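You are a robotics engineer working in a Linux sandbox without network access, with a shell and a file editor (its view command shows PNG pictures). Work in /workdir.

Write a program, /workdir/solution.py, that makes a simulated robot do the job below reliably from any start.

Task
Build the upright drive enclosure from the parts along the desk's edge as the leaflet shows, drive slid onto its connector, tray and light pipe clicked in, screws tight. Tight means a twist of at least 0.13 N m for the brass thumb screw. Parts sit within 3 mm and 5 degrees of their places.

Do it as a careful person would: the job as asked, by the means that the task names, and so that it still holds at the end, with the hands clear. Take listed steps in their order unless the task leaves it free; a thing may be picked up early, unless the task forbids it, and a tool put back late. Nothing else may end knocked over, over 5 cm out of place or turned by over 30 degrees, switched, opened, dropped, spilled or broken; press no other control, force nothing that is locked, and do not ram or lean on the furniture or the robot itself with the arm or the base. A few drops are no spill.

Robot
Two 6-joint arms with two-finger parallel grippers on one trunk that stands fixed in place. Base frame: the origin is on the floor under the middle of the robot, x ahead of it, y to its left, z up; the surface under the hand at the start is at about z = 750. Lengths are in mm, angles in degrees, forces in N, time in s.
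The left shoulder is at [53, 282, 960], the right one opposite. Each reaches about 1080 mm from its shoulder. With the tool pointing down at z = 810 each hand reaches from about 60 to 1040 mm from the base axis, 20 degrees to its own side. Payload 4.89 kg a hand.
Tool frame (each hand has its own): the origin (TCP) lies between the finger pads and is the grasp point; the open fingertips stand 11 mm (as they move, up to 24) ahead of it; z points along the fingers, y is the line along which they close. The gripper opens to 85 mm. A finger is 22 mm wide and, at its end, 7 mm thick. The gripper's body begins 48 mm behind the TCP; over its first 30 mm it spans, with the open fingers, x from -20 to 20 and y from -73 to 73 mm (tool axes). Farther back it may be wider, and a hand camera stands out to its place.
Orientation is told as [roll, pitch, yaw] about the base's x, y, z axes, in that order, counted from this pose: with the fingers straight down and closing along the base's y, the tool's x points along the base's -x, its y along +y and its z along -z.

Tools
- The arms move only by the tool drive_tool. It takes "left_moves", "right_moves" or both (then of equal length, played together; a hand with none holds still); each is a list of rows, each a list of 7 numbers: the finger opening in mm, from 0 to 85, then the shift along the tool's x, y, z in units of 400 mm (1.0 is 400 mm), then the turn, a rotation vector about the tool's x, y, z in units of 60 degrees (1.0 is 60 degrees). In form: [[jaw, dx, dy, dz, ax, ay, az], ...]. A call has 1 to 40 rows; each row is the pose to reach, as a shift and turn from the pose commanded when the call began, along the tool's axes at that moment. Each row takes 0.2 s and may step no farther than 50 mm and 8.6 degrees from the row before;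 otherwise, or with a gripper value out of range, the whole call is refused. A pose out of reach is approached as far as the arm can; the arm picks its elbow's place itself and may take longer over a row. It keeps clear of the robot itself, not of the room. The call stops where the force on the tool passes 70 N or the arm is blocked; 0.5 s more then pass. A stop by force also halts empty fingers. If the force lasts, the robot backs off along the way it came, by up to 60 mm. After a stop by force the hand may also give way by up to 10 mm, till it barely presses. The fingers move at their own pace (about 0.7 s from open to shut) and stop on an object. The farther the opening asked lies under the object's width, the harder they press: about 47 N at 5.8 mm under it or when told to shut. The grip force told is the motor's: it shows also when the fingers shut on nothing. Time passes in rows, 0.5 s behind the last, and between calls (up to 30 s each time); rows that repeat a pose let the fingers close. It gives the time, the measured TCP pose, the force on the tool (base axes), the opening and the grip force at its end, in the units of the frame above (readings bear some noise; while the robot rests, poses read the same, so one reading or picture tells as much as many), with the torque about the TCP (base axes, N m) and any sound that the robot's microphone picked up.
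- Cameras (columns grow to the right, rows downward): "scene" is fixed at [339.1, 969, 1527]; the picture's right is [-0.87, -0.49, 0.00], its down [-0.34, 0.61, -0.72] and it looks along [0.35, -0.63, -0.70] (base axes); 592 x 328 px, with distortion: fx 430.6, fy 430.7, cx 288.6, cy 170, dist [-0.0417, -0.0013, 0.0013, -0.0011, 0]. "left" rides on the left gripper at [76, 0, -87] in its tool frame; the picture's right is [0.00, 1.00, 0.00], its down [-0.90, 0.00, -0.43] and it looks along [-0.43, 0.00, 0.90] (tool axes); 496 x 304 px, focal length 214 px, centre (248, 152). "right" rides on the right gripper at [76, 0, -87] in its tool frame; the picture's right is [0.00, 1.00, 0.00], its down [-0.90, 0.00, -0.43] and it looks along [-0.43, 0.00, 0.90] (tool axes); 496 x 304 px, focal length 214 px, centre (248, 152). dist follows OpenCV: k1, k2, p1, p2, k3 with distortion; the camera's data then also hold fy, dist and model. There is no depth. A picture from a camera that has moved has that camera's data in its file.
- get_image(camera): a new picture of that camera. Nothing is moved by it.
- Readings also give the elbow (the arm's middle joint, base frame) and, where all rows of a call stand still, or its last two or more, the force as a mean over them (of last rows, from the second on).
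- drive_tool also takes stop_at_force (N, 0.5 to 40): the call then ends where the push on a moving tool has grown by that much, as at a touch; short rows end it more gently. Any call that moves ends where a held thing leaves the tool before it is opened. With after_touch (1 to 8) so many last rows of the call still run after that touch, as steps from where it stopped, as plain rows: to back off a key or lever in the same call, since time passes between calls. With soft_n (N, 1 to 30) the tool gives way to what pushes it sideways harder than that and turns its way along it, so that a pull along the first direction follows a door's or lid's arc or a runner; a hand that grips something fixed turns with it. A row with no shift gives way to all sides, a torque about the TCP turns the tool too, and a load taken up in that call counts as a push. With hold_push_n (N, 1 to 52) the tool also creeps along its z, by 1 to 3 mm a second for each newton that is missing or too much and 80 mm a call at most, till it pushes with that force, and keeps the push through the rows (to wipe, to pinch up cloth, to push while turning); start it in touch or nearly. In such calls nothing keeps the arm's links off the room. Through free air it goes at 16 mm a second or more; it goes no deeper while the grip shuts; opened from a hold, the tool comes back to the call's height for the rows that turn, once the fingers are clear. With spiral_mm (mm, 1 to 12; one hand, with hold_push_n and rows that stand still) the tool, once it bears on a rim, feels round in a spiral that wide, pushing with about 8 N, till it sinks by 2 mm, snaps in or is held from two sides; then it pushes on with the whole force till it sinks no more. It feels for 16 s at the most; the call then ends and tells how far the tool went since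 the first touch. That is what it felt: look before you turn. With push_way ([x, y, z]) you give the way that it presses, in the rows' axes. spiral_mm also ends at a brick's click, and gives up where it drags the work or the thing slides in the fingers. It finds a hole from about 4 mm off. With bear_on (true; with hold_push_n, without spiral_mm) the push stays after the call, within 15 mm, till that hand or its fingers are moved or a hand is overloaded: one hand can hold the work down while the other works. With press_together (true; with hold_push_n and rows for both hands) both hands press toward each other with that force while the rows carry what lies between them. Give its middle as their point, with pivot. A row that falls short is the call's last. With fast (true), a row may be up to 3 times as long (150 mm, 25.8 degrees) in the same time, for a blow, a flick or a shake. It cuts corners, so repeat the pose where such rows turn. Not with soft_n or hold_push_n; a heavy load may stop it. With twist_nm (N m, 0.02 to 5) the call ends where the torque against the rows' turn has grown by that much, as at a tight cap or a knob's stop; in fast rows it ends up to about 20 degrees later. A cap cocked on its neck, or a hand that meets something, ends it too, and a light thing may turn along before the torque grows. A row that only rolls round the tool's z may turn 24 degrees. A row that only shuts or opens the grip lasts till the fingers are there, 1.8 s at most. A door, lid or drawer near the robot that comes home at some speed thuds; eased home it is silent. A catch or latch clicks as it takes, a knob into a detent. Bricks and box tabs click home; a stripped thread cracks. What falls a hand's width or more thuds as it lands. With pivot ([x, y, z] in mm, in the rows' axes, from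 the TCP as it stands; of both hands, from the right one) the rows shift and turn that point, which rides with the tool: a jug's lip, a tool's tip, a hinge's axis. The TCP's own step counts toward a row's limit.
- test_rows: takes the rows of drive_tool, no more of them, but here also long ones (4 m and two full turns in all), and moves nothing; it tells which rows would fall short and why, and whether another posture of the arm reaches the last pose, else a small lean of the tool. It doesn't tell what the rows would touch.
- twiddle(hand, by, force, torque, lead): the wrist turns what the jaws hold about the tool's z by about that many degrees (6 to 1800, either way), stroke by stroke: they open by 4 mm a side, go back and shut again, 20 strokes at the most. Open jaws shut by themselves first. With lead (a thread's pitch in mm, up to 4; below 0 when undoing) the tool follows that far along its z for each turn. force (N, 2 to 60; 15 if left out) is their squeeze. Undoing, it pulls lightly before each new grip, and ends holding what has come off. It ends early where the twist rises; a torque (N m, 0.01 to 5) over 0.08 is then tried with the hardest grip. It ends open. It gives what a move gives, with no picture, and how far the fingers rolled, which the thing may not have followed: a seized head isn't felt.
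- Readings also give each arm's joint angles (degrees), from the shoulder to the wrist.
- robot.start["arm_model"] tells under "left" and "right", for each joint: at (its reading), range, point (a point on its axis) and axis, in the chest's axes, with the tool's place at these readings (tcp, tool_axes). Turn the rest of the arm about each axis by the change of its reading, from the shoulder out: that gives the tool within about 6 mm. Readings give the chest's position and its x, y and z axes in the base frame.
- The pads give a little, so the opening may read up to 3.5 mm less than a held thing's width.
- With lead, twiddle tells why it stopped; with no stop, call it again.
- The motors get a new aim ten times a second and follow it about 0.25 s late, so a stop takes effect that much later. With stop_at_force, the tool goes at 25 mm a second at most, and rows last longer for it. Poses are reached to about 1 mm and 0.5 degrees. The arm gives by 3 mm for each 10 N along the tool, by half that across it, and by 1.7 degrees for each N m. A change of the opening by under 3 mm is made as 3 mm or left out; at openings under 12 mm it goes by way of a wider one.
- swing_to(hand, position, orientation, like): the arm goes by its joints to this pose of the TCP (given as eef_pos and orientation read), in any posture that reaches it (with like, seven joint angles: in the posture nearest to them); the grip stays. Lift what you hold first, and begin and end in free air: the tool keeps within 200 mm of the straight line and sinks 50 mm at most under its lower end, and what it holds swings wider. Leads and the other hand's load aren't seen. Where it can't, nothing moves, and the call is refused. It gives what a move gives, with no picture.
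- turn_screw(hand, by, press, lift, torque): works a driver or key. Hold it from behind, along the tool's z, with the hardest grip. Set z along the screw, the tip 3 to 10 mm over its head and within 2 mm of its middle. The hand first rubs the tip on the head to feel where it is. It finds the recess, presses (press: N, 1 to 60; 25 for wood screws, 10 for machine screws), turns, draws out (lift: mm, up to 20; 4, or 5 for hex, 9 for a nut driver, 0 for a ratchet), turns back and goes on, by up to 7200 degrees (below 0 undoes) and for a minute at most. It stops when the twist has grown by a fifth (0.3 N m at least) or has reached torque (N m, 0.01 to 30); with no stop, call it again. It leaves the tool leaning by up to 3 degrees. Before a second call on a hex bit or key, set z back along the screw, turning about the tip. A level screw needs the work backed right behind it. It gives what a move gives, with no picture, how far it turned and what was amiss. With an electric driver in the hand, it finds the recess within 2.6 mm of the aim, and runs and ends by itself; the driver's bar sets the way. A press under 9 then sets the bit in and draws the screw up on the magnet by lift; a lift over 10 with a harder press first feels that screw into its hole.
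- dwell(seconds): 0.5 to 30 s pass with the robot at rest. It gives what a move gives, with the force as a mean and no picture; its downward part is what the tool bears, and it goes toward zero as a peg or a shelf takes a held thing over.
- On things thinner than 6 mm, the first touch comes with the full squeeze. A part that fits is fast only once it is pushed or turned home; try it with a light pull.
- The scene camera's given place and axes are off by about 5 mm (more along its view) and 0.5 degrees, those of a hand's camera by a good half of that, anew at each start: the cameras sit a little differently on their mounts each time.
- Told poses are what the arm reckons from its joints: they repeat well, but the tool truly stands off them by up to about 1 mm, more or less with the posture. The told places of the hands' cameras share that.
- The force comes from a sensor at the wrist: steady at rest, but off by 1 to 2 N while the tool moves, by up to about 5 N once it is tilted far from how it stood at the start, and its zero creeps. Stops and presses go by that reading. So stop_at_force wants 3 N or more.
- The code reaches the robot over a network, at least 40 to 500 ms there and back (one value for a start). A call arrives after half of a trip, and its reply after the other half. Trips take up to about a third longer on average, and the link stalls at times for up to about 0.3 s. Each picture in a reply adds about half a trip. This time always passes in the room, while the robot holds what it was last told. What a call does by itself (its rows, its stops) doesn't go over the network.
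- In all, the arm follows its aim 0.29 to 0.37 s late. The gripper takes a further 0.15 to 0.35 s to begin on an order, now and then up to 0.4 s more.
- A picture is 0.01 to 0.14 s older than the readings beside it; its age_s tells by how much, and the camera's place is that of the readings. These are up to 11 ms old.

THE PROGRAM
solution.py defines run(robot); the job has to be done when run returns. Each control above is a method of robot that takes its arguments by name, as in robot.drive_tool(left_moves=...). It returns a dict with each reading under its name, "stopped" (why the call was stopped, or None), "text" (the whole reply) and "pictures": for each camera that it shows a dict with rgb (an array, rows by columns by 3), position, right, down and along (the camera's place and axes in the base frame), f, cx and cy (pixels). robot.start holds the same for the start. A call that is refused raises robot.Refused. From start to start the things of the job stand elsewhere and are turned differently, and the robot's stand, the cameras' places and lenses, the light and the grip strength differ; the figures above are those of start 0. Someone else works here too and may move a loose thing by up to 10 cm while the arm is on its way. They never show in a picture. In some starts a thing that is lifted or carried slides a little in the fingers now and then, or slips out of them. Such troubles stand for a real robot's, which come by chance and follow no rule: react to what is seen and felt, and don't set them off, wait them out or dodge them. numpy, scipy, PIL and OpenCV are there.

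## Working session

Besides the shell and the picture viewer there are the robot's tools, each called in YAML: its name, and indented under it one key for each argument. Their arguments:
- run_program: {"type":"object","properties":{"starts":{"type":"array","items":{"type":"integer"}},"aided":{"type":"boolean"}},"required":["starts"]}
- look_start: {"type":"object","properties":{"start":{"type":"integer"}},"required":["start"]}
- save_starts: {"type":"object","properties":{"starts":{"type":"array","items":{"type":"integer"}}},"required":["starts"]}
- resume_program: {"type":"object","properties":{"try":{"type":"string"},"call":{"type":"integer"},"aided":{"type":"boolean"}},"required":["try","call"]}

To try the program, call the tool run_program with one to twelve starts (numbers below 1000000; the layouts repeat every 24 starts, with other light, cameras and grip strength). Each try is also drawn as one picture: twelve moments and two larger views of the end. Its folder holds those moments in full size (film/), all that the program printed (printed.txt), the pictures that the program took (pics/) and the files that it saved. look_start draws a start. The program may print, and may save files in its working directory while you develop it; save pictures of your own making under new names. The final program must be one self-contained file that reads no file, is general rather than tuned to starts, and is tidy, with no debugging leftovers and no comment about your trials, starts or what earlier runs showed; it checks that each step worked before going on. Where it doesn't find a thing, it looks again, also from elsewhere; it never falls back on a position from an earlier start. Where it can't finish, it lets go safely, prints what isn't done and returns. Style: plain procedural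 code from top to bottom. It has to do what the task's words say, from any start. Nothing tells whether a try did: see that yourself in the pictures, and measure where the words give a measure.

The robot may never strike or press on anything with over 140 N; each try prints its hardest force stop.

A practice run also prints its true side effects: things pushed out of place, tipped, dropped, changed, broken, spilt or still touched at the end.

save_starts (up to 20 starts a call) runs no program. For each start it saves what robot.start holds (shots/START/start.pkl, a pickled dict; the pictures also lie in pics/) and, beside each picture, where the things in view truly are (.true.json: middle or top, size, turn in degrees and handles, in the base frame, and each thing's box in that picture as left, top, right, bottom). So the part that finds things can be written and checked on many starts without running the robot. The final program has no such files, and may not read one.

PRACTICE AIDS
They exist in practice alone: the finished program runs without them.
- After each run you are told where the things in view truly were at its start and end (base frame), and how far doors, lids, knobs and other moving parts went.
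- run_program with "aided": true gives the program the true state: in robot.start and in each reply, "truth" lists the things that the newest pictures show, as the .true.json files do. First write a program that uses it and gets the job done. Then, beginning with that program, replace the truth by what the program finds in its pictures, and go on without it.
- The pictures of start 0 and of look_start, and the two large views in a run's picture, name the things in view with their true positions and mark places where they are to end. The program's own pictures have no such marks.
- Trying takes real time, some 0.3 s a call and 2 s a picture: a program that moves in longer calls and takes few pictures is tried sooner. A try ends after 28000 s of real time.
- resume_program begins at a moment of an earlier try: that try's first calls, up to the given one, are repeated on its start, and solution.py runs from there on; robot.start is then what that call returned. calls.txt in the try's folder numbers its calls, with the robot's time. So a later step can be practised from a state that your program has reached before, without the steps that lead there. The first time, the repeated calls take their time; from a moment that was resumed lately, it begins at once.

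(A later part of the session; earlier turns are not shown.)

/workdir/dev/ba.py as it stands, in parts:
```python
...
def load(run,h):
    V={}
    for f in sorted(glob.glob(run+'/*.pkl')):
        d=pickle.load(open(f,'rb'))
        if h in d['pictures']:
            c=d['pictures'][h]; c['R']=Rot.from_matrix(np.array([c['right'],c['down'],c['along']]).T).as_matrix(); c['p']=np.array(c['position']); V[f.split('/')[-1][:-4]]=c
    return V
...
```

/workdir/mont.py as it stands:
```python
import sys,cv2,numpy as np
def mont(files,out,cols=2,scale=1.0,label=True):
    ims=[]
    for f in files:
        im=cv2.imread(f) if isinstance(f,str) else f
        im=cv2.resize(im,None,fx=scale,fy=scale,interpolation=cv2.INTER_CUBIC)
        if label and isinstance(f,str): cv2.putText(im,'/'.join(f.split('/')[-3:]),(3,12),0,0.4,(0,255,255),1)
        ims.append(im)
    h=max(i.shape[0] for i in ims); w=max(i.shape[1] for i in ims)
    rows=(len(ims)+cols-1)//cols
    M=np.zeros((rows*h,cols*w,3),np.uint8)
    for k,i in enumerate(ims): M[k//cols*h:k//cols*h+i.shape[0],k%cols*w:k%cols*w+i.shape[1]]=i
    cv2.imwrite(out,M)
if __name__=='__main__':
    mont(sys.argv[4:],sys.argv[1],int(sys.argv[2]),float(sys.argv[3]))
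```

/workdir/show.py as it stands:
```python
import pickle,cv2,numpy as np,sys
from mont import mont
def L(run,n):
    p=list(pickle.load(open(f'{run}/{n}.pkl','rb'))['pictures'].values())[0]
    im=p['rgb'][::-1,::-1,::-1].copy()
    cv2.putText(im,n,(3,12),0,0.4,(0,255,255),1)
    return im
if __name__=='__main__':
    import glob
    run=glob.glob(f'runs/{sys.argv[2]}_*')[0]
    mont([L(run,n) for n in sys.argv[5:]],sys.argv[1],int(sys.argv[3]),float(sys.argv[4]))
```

run_program:
  starts: [12,13,14,15,16,17,18,19,20,21,22,23]
  aided: true

```text
start 12: the program ran to its end; ended at 124 s after 43 calls; force stops 0; side effects: none; picture: runs/012_start12/film.png
truly, at the start (base frame, mm): enclosure stand middle [865.0, -51.0, 758.0], turned 78.0 degrees; damper pad middle [864.0, -252.0, 755.0], turned 157.0 degrees; damper pad middle [791.0, 144.0, 755.0], turned 46.0 degrees; damper pad middle [817.0, -199.0, 755.0], turned 112.0 degrees; bridge board middle [682.0, -386.0, 802.0], turned -4.0 degrees; locking wedge middle [685.0, -340.0, 806.0], turned -94.0 degrees; drive rail middle [899.0, 130.0, 757.0], turned -89.0 degrees; upright sleeve middle [871.0, 273.0, 812.0], turned -177.0 degrees; upright tray middle [849.0, -437.0, 769.0], turned 81.0 degrees; archive drive middle [702.0, 160.0, 805.0], turned 7.0 degrees; brass thumb screw middle [658.0, -476.0, 761.0], turned 81.0 degrees; brass thumb screw middle [700.0, -144.0, 761.0], turned -46.0 degrees; light pipe middle [705.0, -25.0, 756.0], turned -67.0 degrees; archive drive holder middle [702.0, 160.0, 761.0], turned -83.0 degrees; enclosure parts holder middle [688.0, -295.0, 760.0], turned -94.0 degrees; rail holder middle [752.0, -60.0, 755.0], turned -90.0 degrees
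truly, at the end (base frame, mm): enclosure stand middle [865.0, -51.0, 758.0], turned 78.0 degrees; damper pad middle [864.0, -252.0, 755.0], turned 157.0 degrees; damper pad middle [791.0, 144.0, 755.0], turned 46.0 degrees; damper pad middle [817.0, -199.0, 755.0], turned 112.0 degrees; bridge board middle [682.0, -386.0, 802.0], turned -4.0 degrees; locking wedge middle [685.0, -340.0, 806.0], turned -94.0 degrees; drive rail middle [899.0, 130.0, 757.0], turned -89.0 degrees; upright sleeve middle [871.0, 273.0, 812.0], turned -177.0 degrees; upright tray middle [849.0, -437.0, 769.0], turned 81.0 degrees; archive drive middle [702.0, 160.0, 805.0], turned 7.0 degrees; brass thumb screw middle [658.0, -476.0, 761.0], turned 81.0 degrees; brass thumb screw middle [700.0, -144.0, 761.0], turned -46.0 degrees; light pipe middle [705.0, -25.0, 756.0], turned -67.0 degrees; enclosure leaflet middle [782.0, 542.0, 883.0], turned -78.0 degrees; enclosure parts holder middle [688.0, -295.0, 760.0], turned -94.0 degrees
truly, parts that move: screw box lid turns from 0 (shut) to 150 (open) degrees: -0 at the start, -0 to -0 on the way, -0 at the end

start 13: the program ran to its end; ended at 137 s after 42 calls; force stops 0; side effects: none; picture: runs/012_start13/film.png
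truly, at the start (base frame, mm): enclosure stand middle [897.0, -36.0, 760.0], turned 17.0 degrees; damper pad middle [658.0, -25.0, 755.0], turned 69.0 degrees; damper pad middle [758.0, -355.0, 755.0], turned 76.0 degrees; damper pad middle [851.0, -142.0, 755.0], turned 164.0 degrees; bridge board middle [697.0, -349.0, 802.0], turned 0.0 degrees; locking wedge middle [697.0, -303.0, 806.0], turned -90.0 degrees; drive rail middle [698.0, -66.0, 757.0], turned 90.0 degrees; upright sleeve middle [845.0, 182.0, 810.0], turned -93.0 degrees; upright tray middle [887.0, -235.0, 815.0], turned 177.0 degrees; archive drive middle [692.0, 182.0, 805.0], turned 8.0 degrees; brass thumb screw middle [739.0, -532.0, 761.0], turned 32.0 degrees; brass thumb screw middle [807.0, -129.0, 761.0], turned 96.0 degrees; light pipe middle [823.0, -380.0, 756.0], turned 153.0 degrees; enclosure parts holder middle [697.0, -258.0, 760.0], turned -90.0 degrees; archive drive holder middle [692.0, 182.0, 761.0], turned -82.0 degrees; rail holder middle [752.0, -60.0, 755.0], turned -90.0 degrees
truly, at the end (base frame, mm): enclosure stand middle [897.0, -36.0, 760.0], turned 17.0 degrees; damper pad middle [658.0, -25.0, 755.0], turned 69.0 degrees; damper pad middle [758.0, -355.0, 755.0], turned 76.0 degrees; damper pad middle [851.0, -142.0, 755.0], turned 164.0 degrees; bridge board middle [697.0, -349.0, 802.0], turned 0.0 degrees; locking wedge middle [697.0, -303.0, 806.0], turned -90.0 degrees; drive rail middle [698.0, -66.0, 757.0], turned 90.0 degrees; upright sleeve middle [845.0, 182.0, 810.0], turned -93.0 degrees; upright tray middle [887.0, -235.0, 815.0], turned 177.0 degrees; archive drive middle [692.0, 182.0, 805.0], turned 8.0 degrees; brass thumb screw middle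 [739.0, -532.0, 761.0], turned 32.0 degrees; brass thumb screw middle [807.0, -129.0, 761.0], turned 96.0 degrees; light pipe middle [823.0, -380.0, 756.0], turned 153.0 degrees; enclosure leaflet middle [783.0, 575.0, 883.0], turned -81.0 degrees; enclosure parts holder middle [697.0, -258.0, 760.0], turned -90.0 degrees
truly, parts that move: screw box lid turns from 0 (shut) to 150 (open) degrees: -0 at the start, -0 to -0 on the way, -0 at the end

start 14: the program ran to its end; ended at 125 s after 42 calls; force stops 0; side effects: none; picture: runs/012_start14/film.png
truly, at the start (base frame, mm): enclosure stand middle [876.0, 9.0, 760.0], turned -15.0 degrees; damper pad middle [663.0, -92.0, 755.0], turned 117.0 degrees; damper pad middle [641.0, -210.0, 755.0], turned 45.0 degrees; damper pad middle [719.0, -86.0, 755.0], turned 131.0 degrees; bridge board middle [712.0, -326.0, 802.0], turned 0.0 degrees; locking wedge middle [712.0, -280.0, 806.0], turned -90.0 degrees; drive rail middle [731.0, 40.0, 763.0], turned -109.0 degrees; upright sleeve middle [859.0, 219.0, 810.0], turned -88.0 degrees; upright tray middle [854.0, -245.0, 769.0], turned -92.0 degrees; archive drive middle [750.0, 233.0, 805.0], turned 13.0 degrees; brass thumb screw middle [659.0, -143.0, 761.0], turned -129.0 degrees; brass thumb screw middle [676.0, -410.0, 761.0], turned 85.0 degrees; light pipe middle [759.0, -239.0, 756.0], turned -98.0 degrees; enclosure parts holder middle [712.0, -235.0, 760.0], turned -90.0 degrees; archive drive holder middle [750.0, 233.0, 761.0], turned -77.0 degrees; rail holder middle [731.0, 40.0, 755.0], turned -109.0 degrees
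truly, at the end (base frame, mm): enclosure stand middle [876.0, 9.0, 760.0], turned -15.0 degrees; damper pad middle [663.0, -92.0, 755.0], turned 117.0 degrees; damper pad middle [641.0, -210.0, 755.0], turned 45.0 degrees; damper pad middle [719.0, -86.0, 755.0], turned 131.0 degrees; bridge board middle [712.0, -326.0, 802.0], turned 0.0 degrees; locking wedge middle [712.0, -280.0, 806.0], turned -90.0 degrees; drive rail middle [731.0, 40.0, 763.0], turned -109.0 degrees; upright sleeve middle [859.0, 219.0, 810.0], turned -88.0 degrees; upright tray middle [854.0, -245.0, 769.0], turned -92.0 degrees; archive drive middle [750.0, 233.0, 805.0], turned 13.0 degrees; brass thumb screw middle [659.0, -143.0, 761.0], turned -129.0 degrees; brass thumb screw middle [676.0, -410.0, 761.0], turned 85.0 degrees; enclosure leaflet middle [780.0, 599.0, 883.0], turned -79.0 degrees
truly, parts that move: screw box lid turns from 0 (shut) to 150 (open) degrees: -0 at the start, -0 to -0 on the way, -0 at the end

start 15: the program ran to its end; ended at 130 s after 43 calls; force stops 0; side effects: none; picture: runs/012_start15/film.png
truly, at the start (base frame, mm): enclosure stand middle [916.0, -25.0, 758.0], turned 58.0 degrees; damper pad middle [713.0, -33.0, 755.0], turned -79.0 degrees; damper pad middle [732.0, 70.0, 755.0], turned 48.0 degrees; damper pad middle [693.0, -152.0, 755.0], turned -76.0 degrees; bridge board middle [749.0, -327.0, 802.0], turned -1.0 degrees; locking wedge middle [750.0, -281.0, 806.0], turned -92.0 degrees; drive rail middle [707.0, 265.0, 757.0], turned -86.0 degrees; upright sleeve middle [858.0, 191.0, 810.0], turned -88.0 degrees; upright tray middle [844.0, -302.0, 813.0], turned 90.0 degrees; archive drive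 middle [780.0, 237.0, 805.0], turned 1.0 degrees; brass thumb screw middle [728.0, -422.0, 761.0], turned -13.0 degrees; brass thumb screw middle [915.0, -154.0, 761.0], turned -123.0 degrees; enclosure parts holder middle [752.0, -236.0, 760.0], turned -92.0 degrees; rail holder middle [802.0, -10.0, 755.0], turned -90.0 degrees; archive drive holder middle [780.0, 237.0, 761.0], turned -89.0 degrees
truly, at the end (base frame, mm): enclosure stand middle [916.0, -25.0, 758.0], turned 58.0 degrees; damper pad middle [713.0, -33.0, 755.0], turned -79.0 degrees; damper pad middle [732.0, 70.0, 755.0], turned 48.0 degrees; damper pad middle [693.0, -152.0, 755.0], turned -76.0 degrees; bridge board middle [749.0, -327.0, 802.0], turned -1.0 degrees; locking wedge middle [750.0, -281.0, 806.0], turned -92.0 degrees; drive rail middle [707.0, 265.0, 757.0], turned -86.0 degrees; upright sleeve middle [858.0, 191.0, 810.0], turned -88.0 degrees; upright tray middle [844.0, -302.0, 813.0], turned 90.0 degrees; archive drive middle [780.0, 237.0, 805.0], turned 1.0 degrees; brass thumb screw middle [728.0, -422.0, 761.0], turned -13.0 degrees; brass thumb screw middle [915.0, -154.0, 761.0], turned -123.0 degrees; enclosure leaflet middle [837.0, 581.0, 883.0], turned -83.0 degrees
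truly, parts that move: screw box lid turns from 0 (shut) to 150 (open) degrees: -0 at the start, -0 to -0 on the way, -0 at the end

start 16: the program ran to its end; ended at 127 s after 41 calls; force stops 0; side effects: none; picture: runs/012_start16/film.png
truly, at the start (base frame, mm): enclosure stand middle [912.0, 77.0, 758.0], turned 106.0 degrees; damper pad middle [823.0, 261.0, 755.0], turned 116.0 degrees; bridge board middle [744.0, -218.0, 802.0], turned -3.0 degrees; locking wedge middle [746.0, -172.0, 806.0], turned -93.0 degrees; drive rail middle [728.0, 143.0, 756.0], turned 26.0 degrees; upright sleeve middle [875.0, 318.0, 810.0], turned -90.0 degrees; upright tray middle [906.0, -271.0, 769.0], turned -94.0 degrees; archive drive middle [726.0, 322.0, 805.0], turned 5.0 degrees; brass thumb screw middle [683.0, -36.0, 761.0], turned -43.0 degrees; brass thumb screw middle [815.0, -25.0, 761.0], turned -76.0 degrees; light pipe middle [777.0, -271.0, 756.0], turned -129.0 degrees; archive drive holder middle [726.0, 322.0, 761.0], turned -85.0 degrees; enclosure parts holder middle [749.0, -127.0, 760.0], turned -93.0 degrees; rail holder middle [802.0, 90.0, 755.0], turned -90.0 degrees
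truly, at the end (base frame, mm): enclosure stand middle [912.0, 77.0, 758.0], turned 106.0 degrees; damper pad middle [823.0, 261.0, 755.0], turned 116.0 degrees; bridge board middle [744.0, -218.0, 802.0], turned -3.0 degrees; locking wedge middle [746.0, -172.0, 806.0], turned -93.0 degrees; drive rail middle [728.0, 143.0, 756.0], turned 26.0 degrees; upright sleeve middle [875.0, 318.0, 810.0], turned -90.0 degrees; upright tray middle [906.0, -271.0, 769.0], turned -94.0 degrees; archive drive middle [726.0, 322.0, 805.0], turned 5.0 degrees; brass thumb screw middle [683.0, -36.0, 761.0], turned -43.0 degrees; brass thumb screw middle [815.0, -25.0, 761.0], turned -76.0 degrees; light pipe middle [777.0, -271.0, 756.0], turned -129.0 degrees; archive drive holder middle [726.0, 322.0, 761.0], turned -85.0 degrees
truly, parts that move: screw box lid turns from 0 (shut) to 150 (open) degrees: -0 at the start, -0 to -0 on the way, -0 at the end

start 17: the program ran to its end; ended at 129 s after 42 calls; force stops 0; side effects: none; picture: runs/012_start17/film.png
truly, at the start (base frame, mm): enclosure stand middle [930.0, -67.0, 760.0], turned -4.0 degrees; damper pad middle [715.0, -44.0, 755.0], turned 75.0 degrees; damper pad middle [688.0, -122.0, 755.0], turned -48.0 degrees; damper pad middle [852.0, -181.0, 755.0], turned 176.0 degrees; bridge board middle [741.0, -427.0, 802.0], turned 4.0 degrees; locking wedge middle [738.0, -382.0, 806.0], turned -86.0 degrees; drive rail middle [825.0, 18.0, 757.0], turned -2.0 degrees; upright sleeve middle [918.0, 147.0, 812.0], turned -161.0 degrees; upright tray middle [883.0, -390.0, 813.0], turned 58.0 degrees; archive drive middle [742.0, 135.0, 805.0], turned 9.0 degrees; brass thumb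 screw middle [926.0, -249.0, 761.0], turned -54.0 degrees; brass thumb screw middle [926.0, -186.0, 761.0], turned -86.0 degrees; light pipe middle [758.0, -531.0, 756.0], turned -73.0 degrees; archive drive holder middle [742.0, 135.0, 761.0], turned -81.0 degrees; enclosure parts holder middle [735.0, -337.0, 760.0], turned -86.0 degrees; rail holder middle [802.0, -110.0, 755.0], turned -90.0 degrees
truly, at the end (base frame, mm): enclosure stand middle [930.0, -67.0, 760.0], turned -4.0 degrees; damper pad middle [715.0, -44.0, 755.0], turned 75.0 degrees; damper pad middle [688.0, -122.0, 755.0], turned -48.0 degrees; damper pad middle [852.0, -181.0, 755.0], turned 176.0 degrees; bridge board middle [741.0, -427.0, 802.0], turned 4.0 degrees; locking wedge middle [738.0, -382.0, 806.0], turned -86.0 degrees; drive rail middle [825.0, 18.0, 757.0], turned -2.0 degrees; upright sleeve middle [918.0, 147.0, 812.0], turned -161.0 degrees; upright tray middle [883.0, -390.0, 813.0], turned 58.0 degrees; archive drive middle [742.0, 135.0, 805.0], turned 9.0 degrees; brass thumb screw middle [926.0, -186.0, 761.0], turned -86.0 degrees; enclosure leaflet middle [827.0, 464.0, 883.0], turned -81.0 degrees; enclosure parts holder middle [735.0, -337.0, 760.0], turned -86.0 degrees

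start 18: the program ran to its end; ended at 121 s after 41 calls; force stops 0; side effects: none; picture: runs/012_start18/film.png
truly, at the start (base frame, mm): enclosure stand middle [833.0, 37.0, 758.0], turned -97.0 degrees; damper pad middle [694.0, -2.0, 755.0], turned -76.0 degrees; damper pad middle [642.0, 259.0, 755.0], turned 35.0 degrees; bridge board middle [707.0, -275.0, 802.0], turned 0.0 degrees; locking wedge middle [707.0, -229.0, 806.0], turned -90.0 degrees; drive rail middle [888.0, -135.0, 757.0], turned -74.0 degrees; upright sleeve middle [817.0, 269.0, 810.0], turned -86.0 degrees; upright tray middle [807.0, -230.0, 813.0], turned 81.0 degrees; archive drive middle [729.0, 217.0, 805.0], turned 3.0 degrees; brass thumb screw middle [683.0, 4.0, 771.0], turned -113.0 degrees; brass thumb screw middle [661.0, -46.0, 761.0], turned -107.0 degrees; light pipe middle [634.0, 105.0, 756.0], turned -89.0 degrees; archive drive holder middle [729.0, 217.0, 761.0], turned -87.0 degrees; enclosure leaflet middle [776.0, 632.0, 883.0], turned -80.0 degrees; enclosure parts holder middle [707.0, -184.0, 760.0], turned -90.0 degrees; hard drive middle [985.0, 525.0, 763.0], turned -86.0 degrees
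truly, at the end (base frame, mm): enclosure stand middle [833.0, 37.0, 758.0], turned -97.0 degrees; damper pad middle [694.0, -2.0, 755.0], turned -76.0 degrees; damper pad middle [642.0, 259.0, 755.0], turned 35.0 degrees; bridge board middle [707.0, -275.0, 802.0], turned 0.0 degrees; locking wedge middle [707.0, -229.0, 806.0], turned -90.0 degrees; drive rail middle [888.0, -135.0, 757.0], turned -74.0 degrees; upright sleeve middle [817.0, 269.0, 810.0], turned -86.0 degrees; upright tray middle [807.0, -230.0, 813.0], turned 81.0 degrees; archive drive middle [729.0, 217.0, 805.0], turned 3.0 degrees; brass thumb screw middle [683.0, 4.0, 771.0], turned -113.0 degrees; brass thumb screw middle [661.0, -46.0, 761.0], turned -107.0 degrees; light pipe middle [634.0, 105.0, 756.0], turned -89.0 degrees; enclosure leaflet middle [776.0, 632.0, 883.0], turned -80.0 degrees
truly, parts that move: screw box lid turns from 0 (shut) to 150 (open) degrees: -0 at the start, -0 to -0 on the way, -0 at the end

start 19: the program ran to its end; ended at 135 s after 44 calls; force stops 0; side effects: none; picture: runs/012_start19/film.png
truly, at the start (base frame, mm): enclosure stand middle [845.0, -56.0, 758.0], turned 88.0 degrees; damper pad middle [763.0, -87.0, 755.0], turned 142.0 degrees; damper pad middle [845.0, -324.0, 755.0], turned 114.0 degrees; damper pad middle [726.0, -365.0, 755.0], turned -175.0 degrees; bridge board middle [662.0, -376.0, 802.0], turned 0.0 degrees; locking wedge middle [662.0, -330.0, 806.0], turned -90.0 degrees; drive rail middle [639.0, -2.0, 757.0], turned -102.0 degrees; upright sleeve middle [796.0, 155.0, 810.0], turned 133.0 degrees; upright tray middle [775.0, -288.0, 813.0], turned -90.0 degrees; archive drive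 middle [649.0, 159.0, 805.0], turned -1.0 degrees; brass thumb screw middle [711.0, -244.0, 761.0], turned -50.0 degrees; brass thumb screw middle [637.0, -134.0, 761.0], turned 6.0 degrees; light pipe middle [595.0, -459.0, 756.0], turned 65.0 degrees; archive drive holder middle [649.0, 159.0, 761.0], turned -91.0 degrees; enclosure parts holder middle [662.0, -285.0, 760.0], turned -90.0 degrees; rail holder middle [702.0, -60.0, 755.0], turned -90.0 degrees
truly, at the end (base frame, mm): enclosure stand middle [845.0, -56.0, 758.0], turned 88.0 degrees; damper pad middle [763.0, -87.0, 755.0], turned 142.0 degrees; damper pad middle [845.0, -324.0, 755.0], turned 114.0 degrees; damper pad middle [726.0, -365.0, 755.0], turned -175.0 degrees; bridge board middle [662.0, -376.0, 802.0], turned 0.0 degrees; locking wedge middle [662.0, -330.0, 806.0], turned -90.0 degrees; drive rail middle [639.0, -2.0, 757.0], turned -102.0 degrees; upright sleeve middle [796.0, 155.0, 810.0], turned 133.0 degrees; upright tray middle [775.0, -288.0, 813.0], turned -90.0 degrees; archive drive middle [649.0, 159.0, 805.0], turned -1.0 degrees; brass thumb screw middle [711.0, -244.0, 761.0], turned -50.0 degrees; brass thumb screw middle [637.0, -134.0, 761.0], turned 6.0 degrees; light pipe middle [595.0, -459.0, 756.0], turned 65.0 degrees; enclosure leaflet middle [750.0, 491.0, 883.0], turned -87.0 degrees; enclosure parts holder middle [662.0, -285.0, 760.0], turned -90.0 degrees
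truly, parts that move: screw box lid turns from 0 (shut) to 150 (open) degrees: -0 at the start, -0 to -0 on the way, -0 at the end

start 20: the program ran to its end; ended at 120 s after 42 calls; force stops 0; side effects: none; picture: runs/012_start20/film.png
truly, at the start (base frame, mm): enclosure stand middle [849.0, 35.0, 758.0], turned 108.0 degrees; damper pad middle [668.0, 32.0, 755.0], turned 156.0 degrees; damper pad middle [650.0, 106.0, 755.0], turned 92.0 degrees; damper pad middle [641.0, -214.0, 755.0], turned -84.0 degrees; bridge board middle [704.0, -310.0, 802.0], turned -1.0 degrees; locking wedge middle [705.0, -264.0, 806.0], turned -91.0 degrees; drive rail middle [721.0, -15.0, 763.0], turned -94.0 degrees; upright sleeve middle [895.0, 223.0, 812.0], turned 172.0 degrees; upright tray middle [861.0, -300.0, 769.0], turned -95.0 degrees; archive drive middle [718.0, 176.0, 805.0], turned -8.0 degrees; brass thumb screw middle [658.0, -388.0, 761.0], turned -137.0 degrees; brass thumb screw middle [765.0, -125.0, 761.0], turned -127.0 degrees; light pipe middle [887.0, -147.0, 756.0], turned -16.0 degrees; archive drive holder middle [718.0, 176.0, 761.0], turned -98.0 degrees; enclosure parts holder middle [706.0, -219.0, 760.0], turned -91.0 degrees; rail holder middle [722.0, -15.0, 755.0], turned -94.0 degrees
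truly, at the end (base frame, mm): enclosure stand middle [849.0, 35.0, 758.0], turned 108.0 degrees; damper pad middle [668.0, 32.0, 755.0], turned 156.0 degrees; damper pad middle [650.0, 106.0, 755.0], turned 92.0 degrees; damper pad middle [641.0, -214.0, 755.0], turned -84.0 degrees; bridge board middle [704.0, -310.0, 802.0], turned -1.0 degrees; locking wedge middle [705.0, -264.0, 806.0], turned -91.0 degrees; drive rail middle [721.0, -15.0, 763.0], turned -94.0 degrees; upright sleeve middle [895.0, 223.0, 812.0], turned 172.0 degrees; upright tray middle [861.0, -300.0, 769.0], turned -95.0 degrees; archive drive middle [718.0, 176.0, 805.0], turned -8.0 degrees; brass thumb screw middle [658.0, -388.0, 761.0], turned -137.0 degrees; brass thumb screw middle [765.0, -125.0, 761.0], turned -127.0 degrees; light pipe middle [887.0, -147.0, 756.0], turned -16.0 degrees; enclosure leaflet middle [793.0, 559.0, 883.0], turned -85.0 degrees
truly, parts that move: screw box lid turns from 0 (shut) to 150 (open) degrees: -0 at the start, -0 to -0 on the way, -0 at the end

start 21: the program ran to its end; ended at 119 s after 42 calls; force stops 0; side effects: none; picture: runs/012_start21/film.png
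truly, at the start (base frame, mm): enclosure stand middle [903.0, -98.0, 758.0], turned 1.0 degrees; damper pad middle [886.0, -220.0, 755.0], turned -99.0 degrees; damper pad middle [935.0, -271.0, 755.0], turned -109.0 degrees; damper pad middle [939.0, -204.0, 755.0], turned -33.0 degrees; bridge board middle [762.0, -426.0, 802.0], turned 0.0 degrees; locking wedge middle [762.0, -380.0, 806.0], turned -90.0 degrees; drive rail middle [703.0, -248.0, 757.0], turned 96.0 degrees; upright sleeve middle [935.0, 102.0, 812.0], turned -151.0 degrees; upright tray middle [812.0, -558.0, 769.0], turned 172.0 degrees; archive drive middle [734.0, 101.0, 805.0], turned 7.0 degrees; brass thumb screw middle [690.0, -338.0, 761.0], turned -84.0 degrees; brass thumb screw middle [910.0, -330.0, 761.0], turned -9.0 degrees; light pipe middle [842.0, -379.0, 756.0], turned -45.0 degrees; archive drive holder middle [734.0, 101.0, 761.0], turned -83.0 degrees; enclosure parts holder middle [762.0, -335.0, 760.0], turned -90.0 degrees; rail holder middle [802.0, -110.0, 755.0], turned -90.0 degrees
truly, at the end (base frame, mm): enclosure stand middle [903.0, -98.0, 758.0], turned 1.0 degrees; damper pad middle [886.0, -220.0, 755.0], turned -99.0 degrees; damper pad middle [935.0, -271.0, 755.0], turned -109.0 degrees; damper pad middle [939.0, -204.0, 755.0], turned -33.0 degrees; bridge board middle [762.0, -426.0, 802.0], turned 0.0 degrees; locking wedge middle [762.0, -380.0, 806.0], turned -90.0 degrees; drive rail middle [703.0, -248.0, 757.0], turned 96.0 degrees; upright sleeve middle [935.0, 102.0, 812.0], turned -151.0 degrees; upright tray middle [812.0, -558.0, 769.0], turned 172.0 degrees; archive drive middle [734.0, 101.0, 805.0], turned 7.0 degrees; brass thumb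 screw middle [690.0, -338.0, 761.0], turned -84.0 degrees; brass thumb screw middle [910.0, -330.0, 761.0], turned -9.0 degrees; light pipe middle [842.0, -379.0, 756.0], turned -45.0 degrees; enclosure leaflet middle [836.0, 494.0, 883.0], turned -80.0 degrees

start 22: the program ran to its end; ended at 130 s after 42 calls; force stops 0; side effects: none; picture: runs/012_start22/film.png
truly, at the start (base frame, mm): enclosure stand middle [864.0, -58.0, 758.0], turned -2.0 degrees; damper pad middle [644.0, 99.0, 755.0], turned 79.0 degrees; damper pad middle [668.0, -465.0, 755.0], turned -155.0 degrees; damper pad middle [684.0, -124.0, 755.0], turned -114.0 degrees; bridge board middle [703.0, -406.0, 802.0], turned 1.0 degrees; locking wedge middle [703.0, -361.0, 806.0], turned -90.0 degrees; drive rail middle [876.0, -163.0, 757.0], turned -17.0 degrees; upright sleeve middle [874.0, 134.0, 812.0], turned 166.0 degrees; upright tray middle [868.0, -327.0, 770.0], turned -177.0 degrees; archive drive middle [705.0, 90.0, 805.0], turned 0.0 degrees; brass thumb screw middle [887.0, -451.0, 761.0], turned 99.0 degrees; brass thumb screw middle [708.0, -26.0, 761.0], turned 145.0 degrees; light pipe middle [849.0, -526.0, 756.0], turned 153.0 degrees; archive drive holder middle [705.0, 90.0, 761.0], turned -90.0 degrees; enclosure parts holder middle [702.0, -316.0, 760.0], turned -90.0 degrees; enclosure leaflet middle [785.0, 470.0, 883.0], turned -83.0 degrees
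truly, at the end (base frame, mm): enclosure stand middle [864.0, -58.0, 758.0], turned -2.0 degrees; damper pad middle [644.0, 99.0, 755.0], turned 79.0 degrees; damper pad middle [668.0, -465.0, 755.0], turned -155.0 degrees; damper pad middle [684.0, -124.0, 755.0], turned -114.0 degrees; bridge board middle [703.0, -406.0, 802.0], turned 1.0 degrees; locking wedge middle [703.0, -361.0, 806.0], turned -90.0 degrees; drive rail middle [876.0, -163.0, 757.0], turned -17.0 degrees; upright sleeve middle [874.0, 134.0, 812.0], turned 166.0 degrees; upright tray middle [868.0, -327.0, 770.0], turned -177.0 degrees; archive drive middle [705.0, 90.0, 805.0], turned 0.0 degrees; brass thumb screw middle [708.0, -26.0, 761.0], turned 145.0 degrees; enclosure leaflet middle [785.0, 470.0, 883.0], turned -83.0 degrees; enclosure parts holder middle [702.0, -316.0, 760.0], turned -90.0 degrees

start 23: the program ran to its end; ended at 130 s after 42 calls; force stops 0; side effects: none; picture: runs/012_start23/film.png
truly, at the start (base frame, mm): enclosure stand middle [902.0, 160.0, 758.0], turned -70.0 degrees; damper pad middle [692.0, -184.0, 755.0], turned 160.0 degrees; damper pad middle [704.0, -251.0, 755.0], turned -126.0 degrees; damper pad middle [711.0, -24.0, 755.0], turned 38.0 degrees; bridge board middle [762.0, -326.0, 802.0], turned 0.0 degrees; locking wedge middle [762.0, -280.0, 806.0], turned -90.0 degrees; drive rail middle [919.0, -93.0, 757.0], turned 4.0 degrees; upright sleeve middle [925.0, 301.0, 812.0], turned -9.0 degrees; upright tray middle [879.0, -246.0, 813.0], turned -93.0 degrees; archive drive middle [726.0, 168.0, 805.0], turned 2.0 degrees; brass thumb screw middle [817.0, -459.0, 761.0], turned 56.0 degrees; light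 pipe middle [866.0, 5.0, 756.0], turned 42.0 degrees; archive drive holder middle [726.0, 168.0, 761.0], turned -88.0 degrees; enclosure leaflet middle [840.0, 577.0, 883.0], turned -81.0 degrees
truly, at the end (base frame, mm): enclosure stand middle [902.0, 160.0, 758.0], turned -70.0 degrees; damper pad middle [692.0, -184.0, 755.0], turned 160.0 degrees; damper pad middle [704.0, -251.0, 755.0], turned -126.0 degrees; damper pad middle [711.0, -24.0, 755.0], turned 38.0 degrees; bridge board middle [762.0, -326.0, 802.0], turned 0.0 degrees; locking wedge middle [762.0, -280.0, 806.0], turned -90.0 degrees; drive rail middle [919.0, -93.0, 757.0], turned 4.0 degrees; upright sleeve middle [925.0, 301.0, 812.0], turned -9.0 degrees; upright tray middle [879.0, -246.0, 813.0], turned -93.0 degrees; archive drive middle [726.0, 168.0, 805.0], turned 2.0 degrees; brass thumb screw middle [817.0, -459.0, 761.0], turned 56.0 degrees; light pipe middle [866.0, 5.0, 756.0], turned 42.0 degrees; enclosure leaflet middle [840.0, 577.0, 883.0], turned -81.0 degrees
truly, parts that move: screw box lid turns from 0 (shut) to 150 (open) degrees: -0 at the start, -0 to -0 on the way, -0 at the end
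```

```bash
cd /workdir; python3 - <<'E'
from show import *
import glob
ims=[]
for s in (3,8,13,20):
    r=glob.glob(f'runs/01[12]_start{s}')[0]
    for h in ('left',):
        st=np.array([pickle.load(open(f'{r}/{h}{i}.pkl','rb'))['pictures'][h]['rgb'][:,:,::-1] for i in range(7)])
        m=st.mean(0); m=(255*(m/255)**0.6).astype(np.uint8)
        sh=pickle.load(open(f'{r}/{h}_shut.pkl','rb'))['pictures'][h]['rgb'][:,:,::-1]; sh=(255*(sh/255)**0.6).astype(np.uint8)
        ims.append(np.hstack([m[160:290,100:190],m[160:290,306:396],sh[160:290,213:283]]))
mont(ims,'v/a.png',2,4)
E
```

```text
(no output)
```

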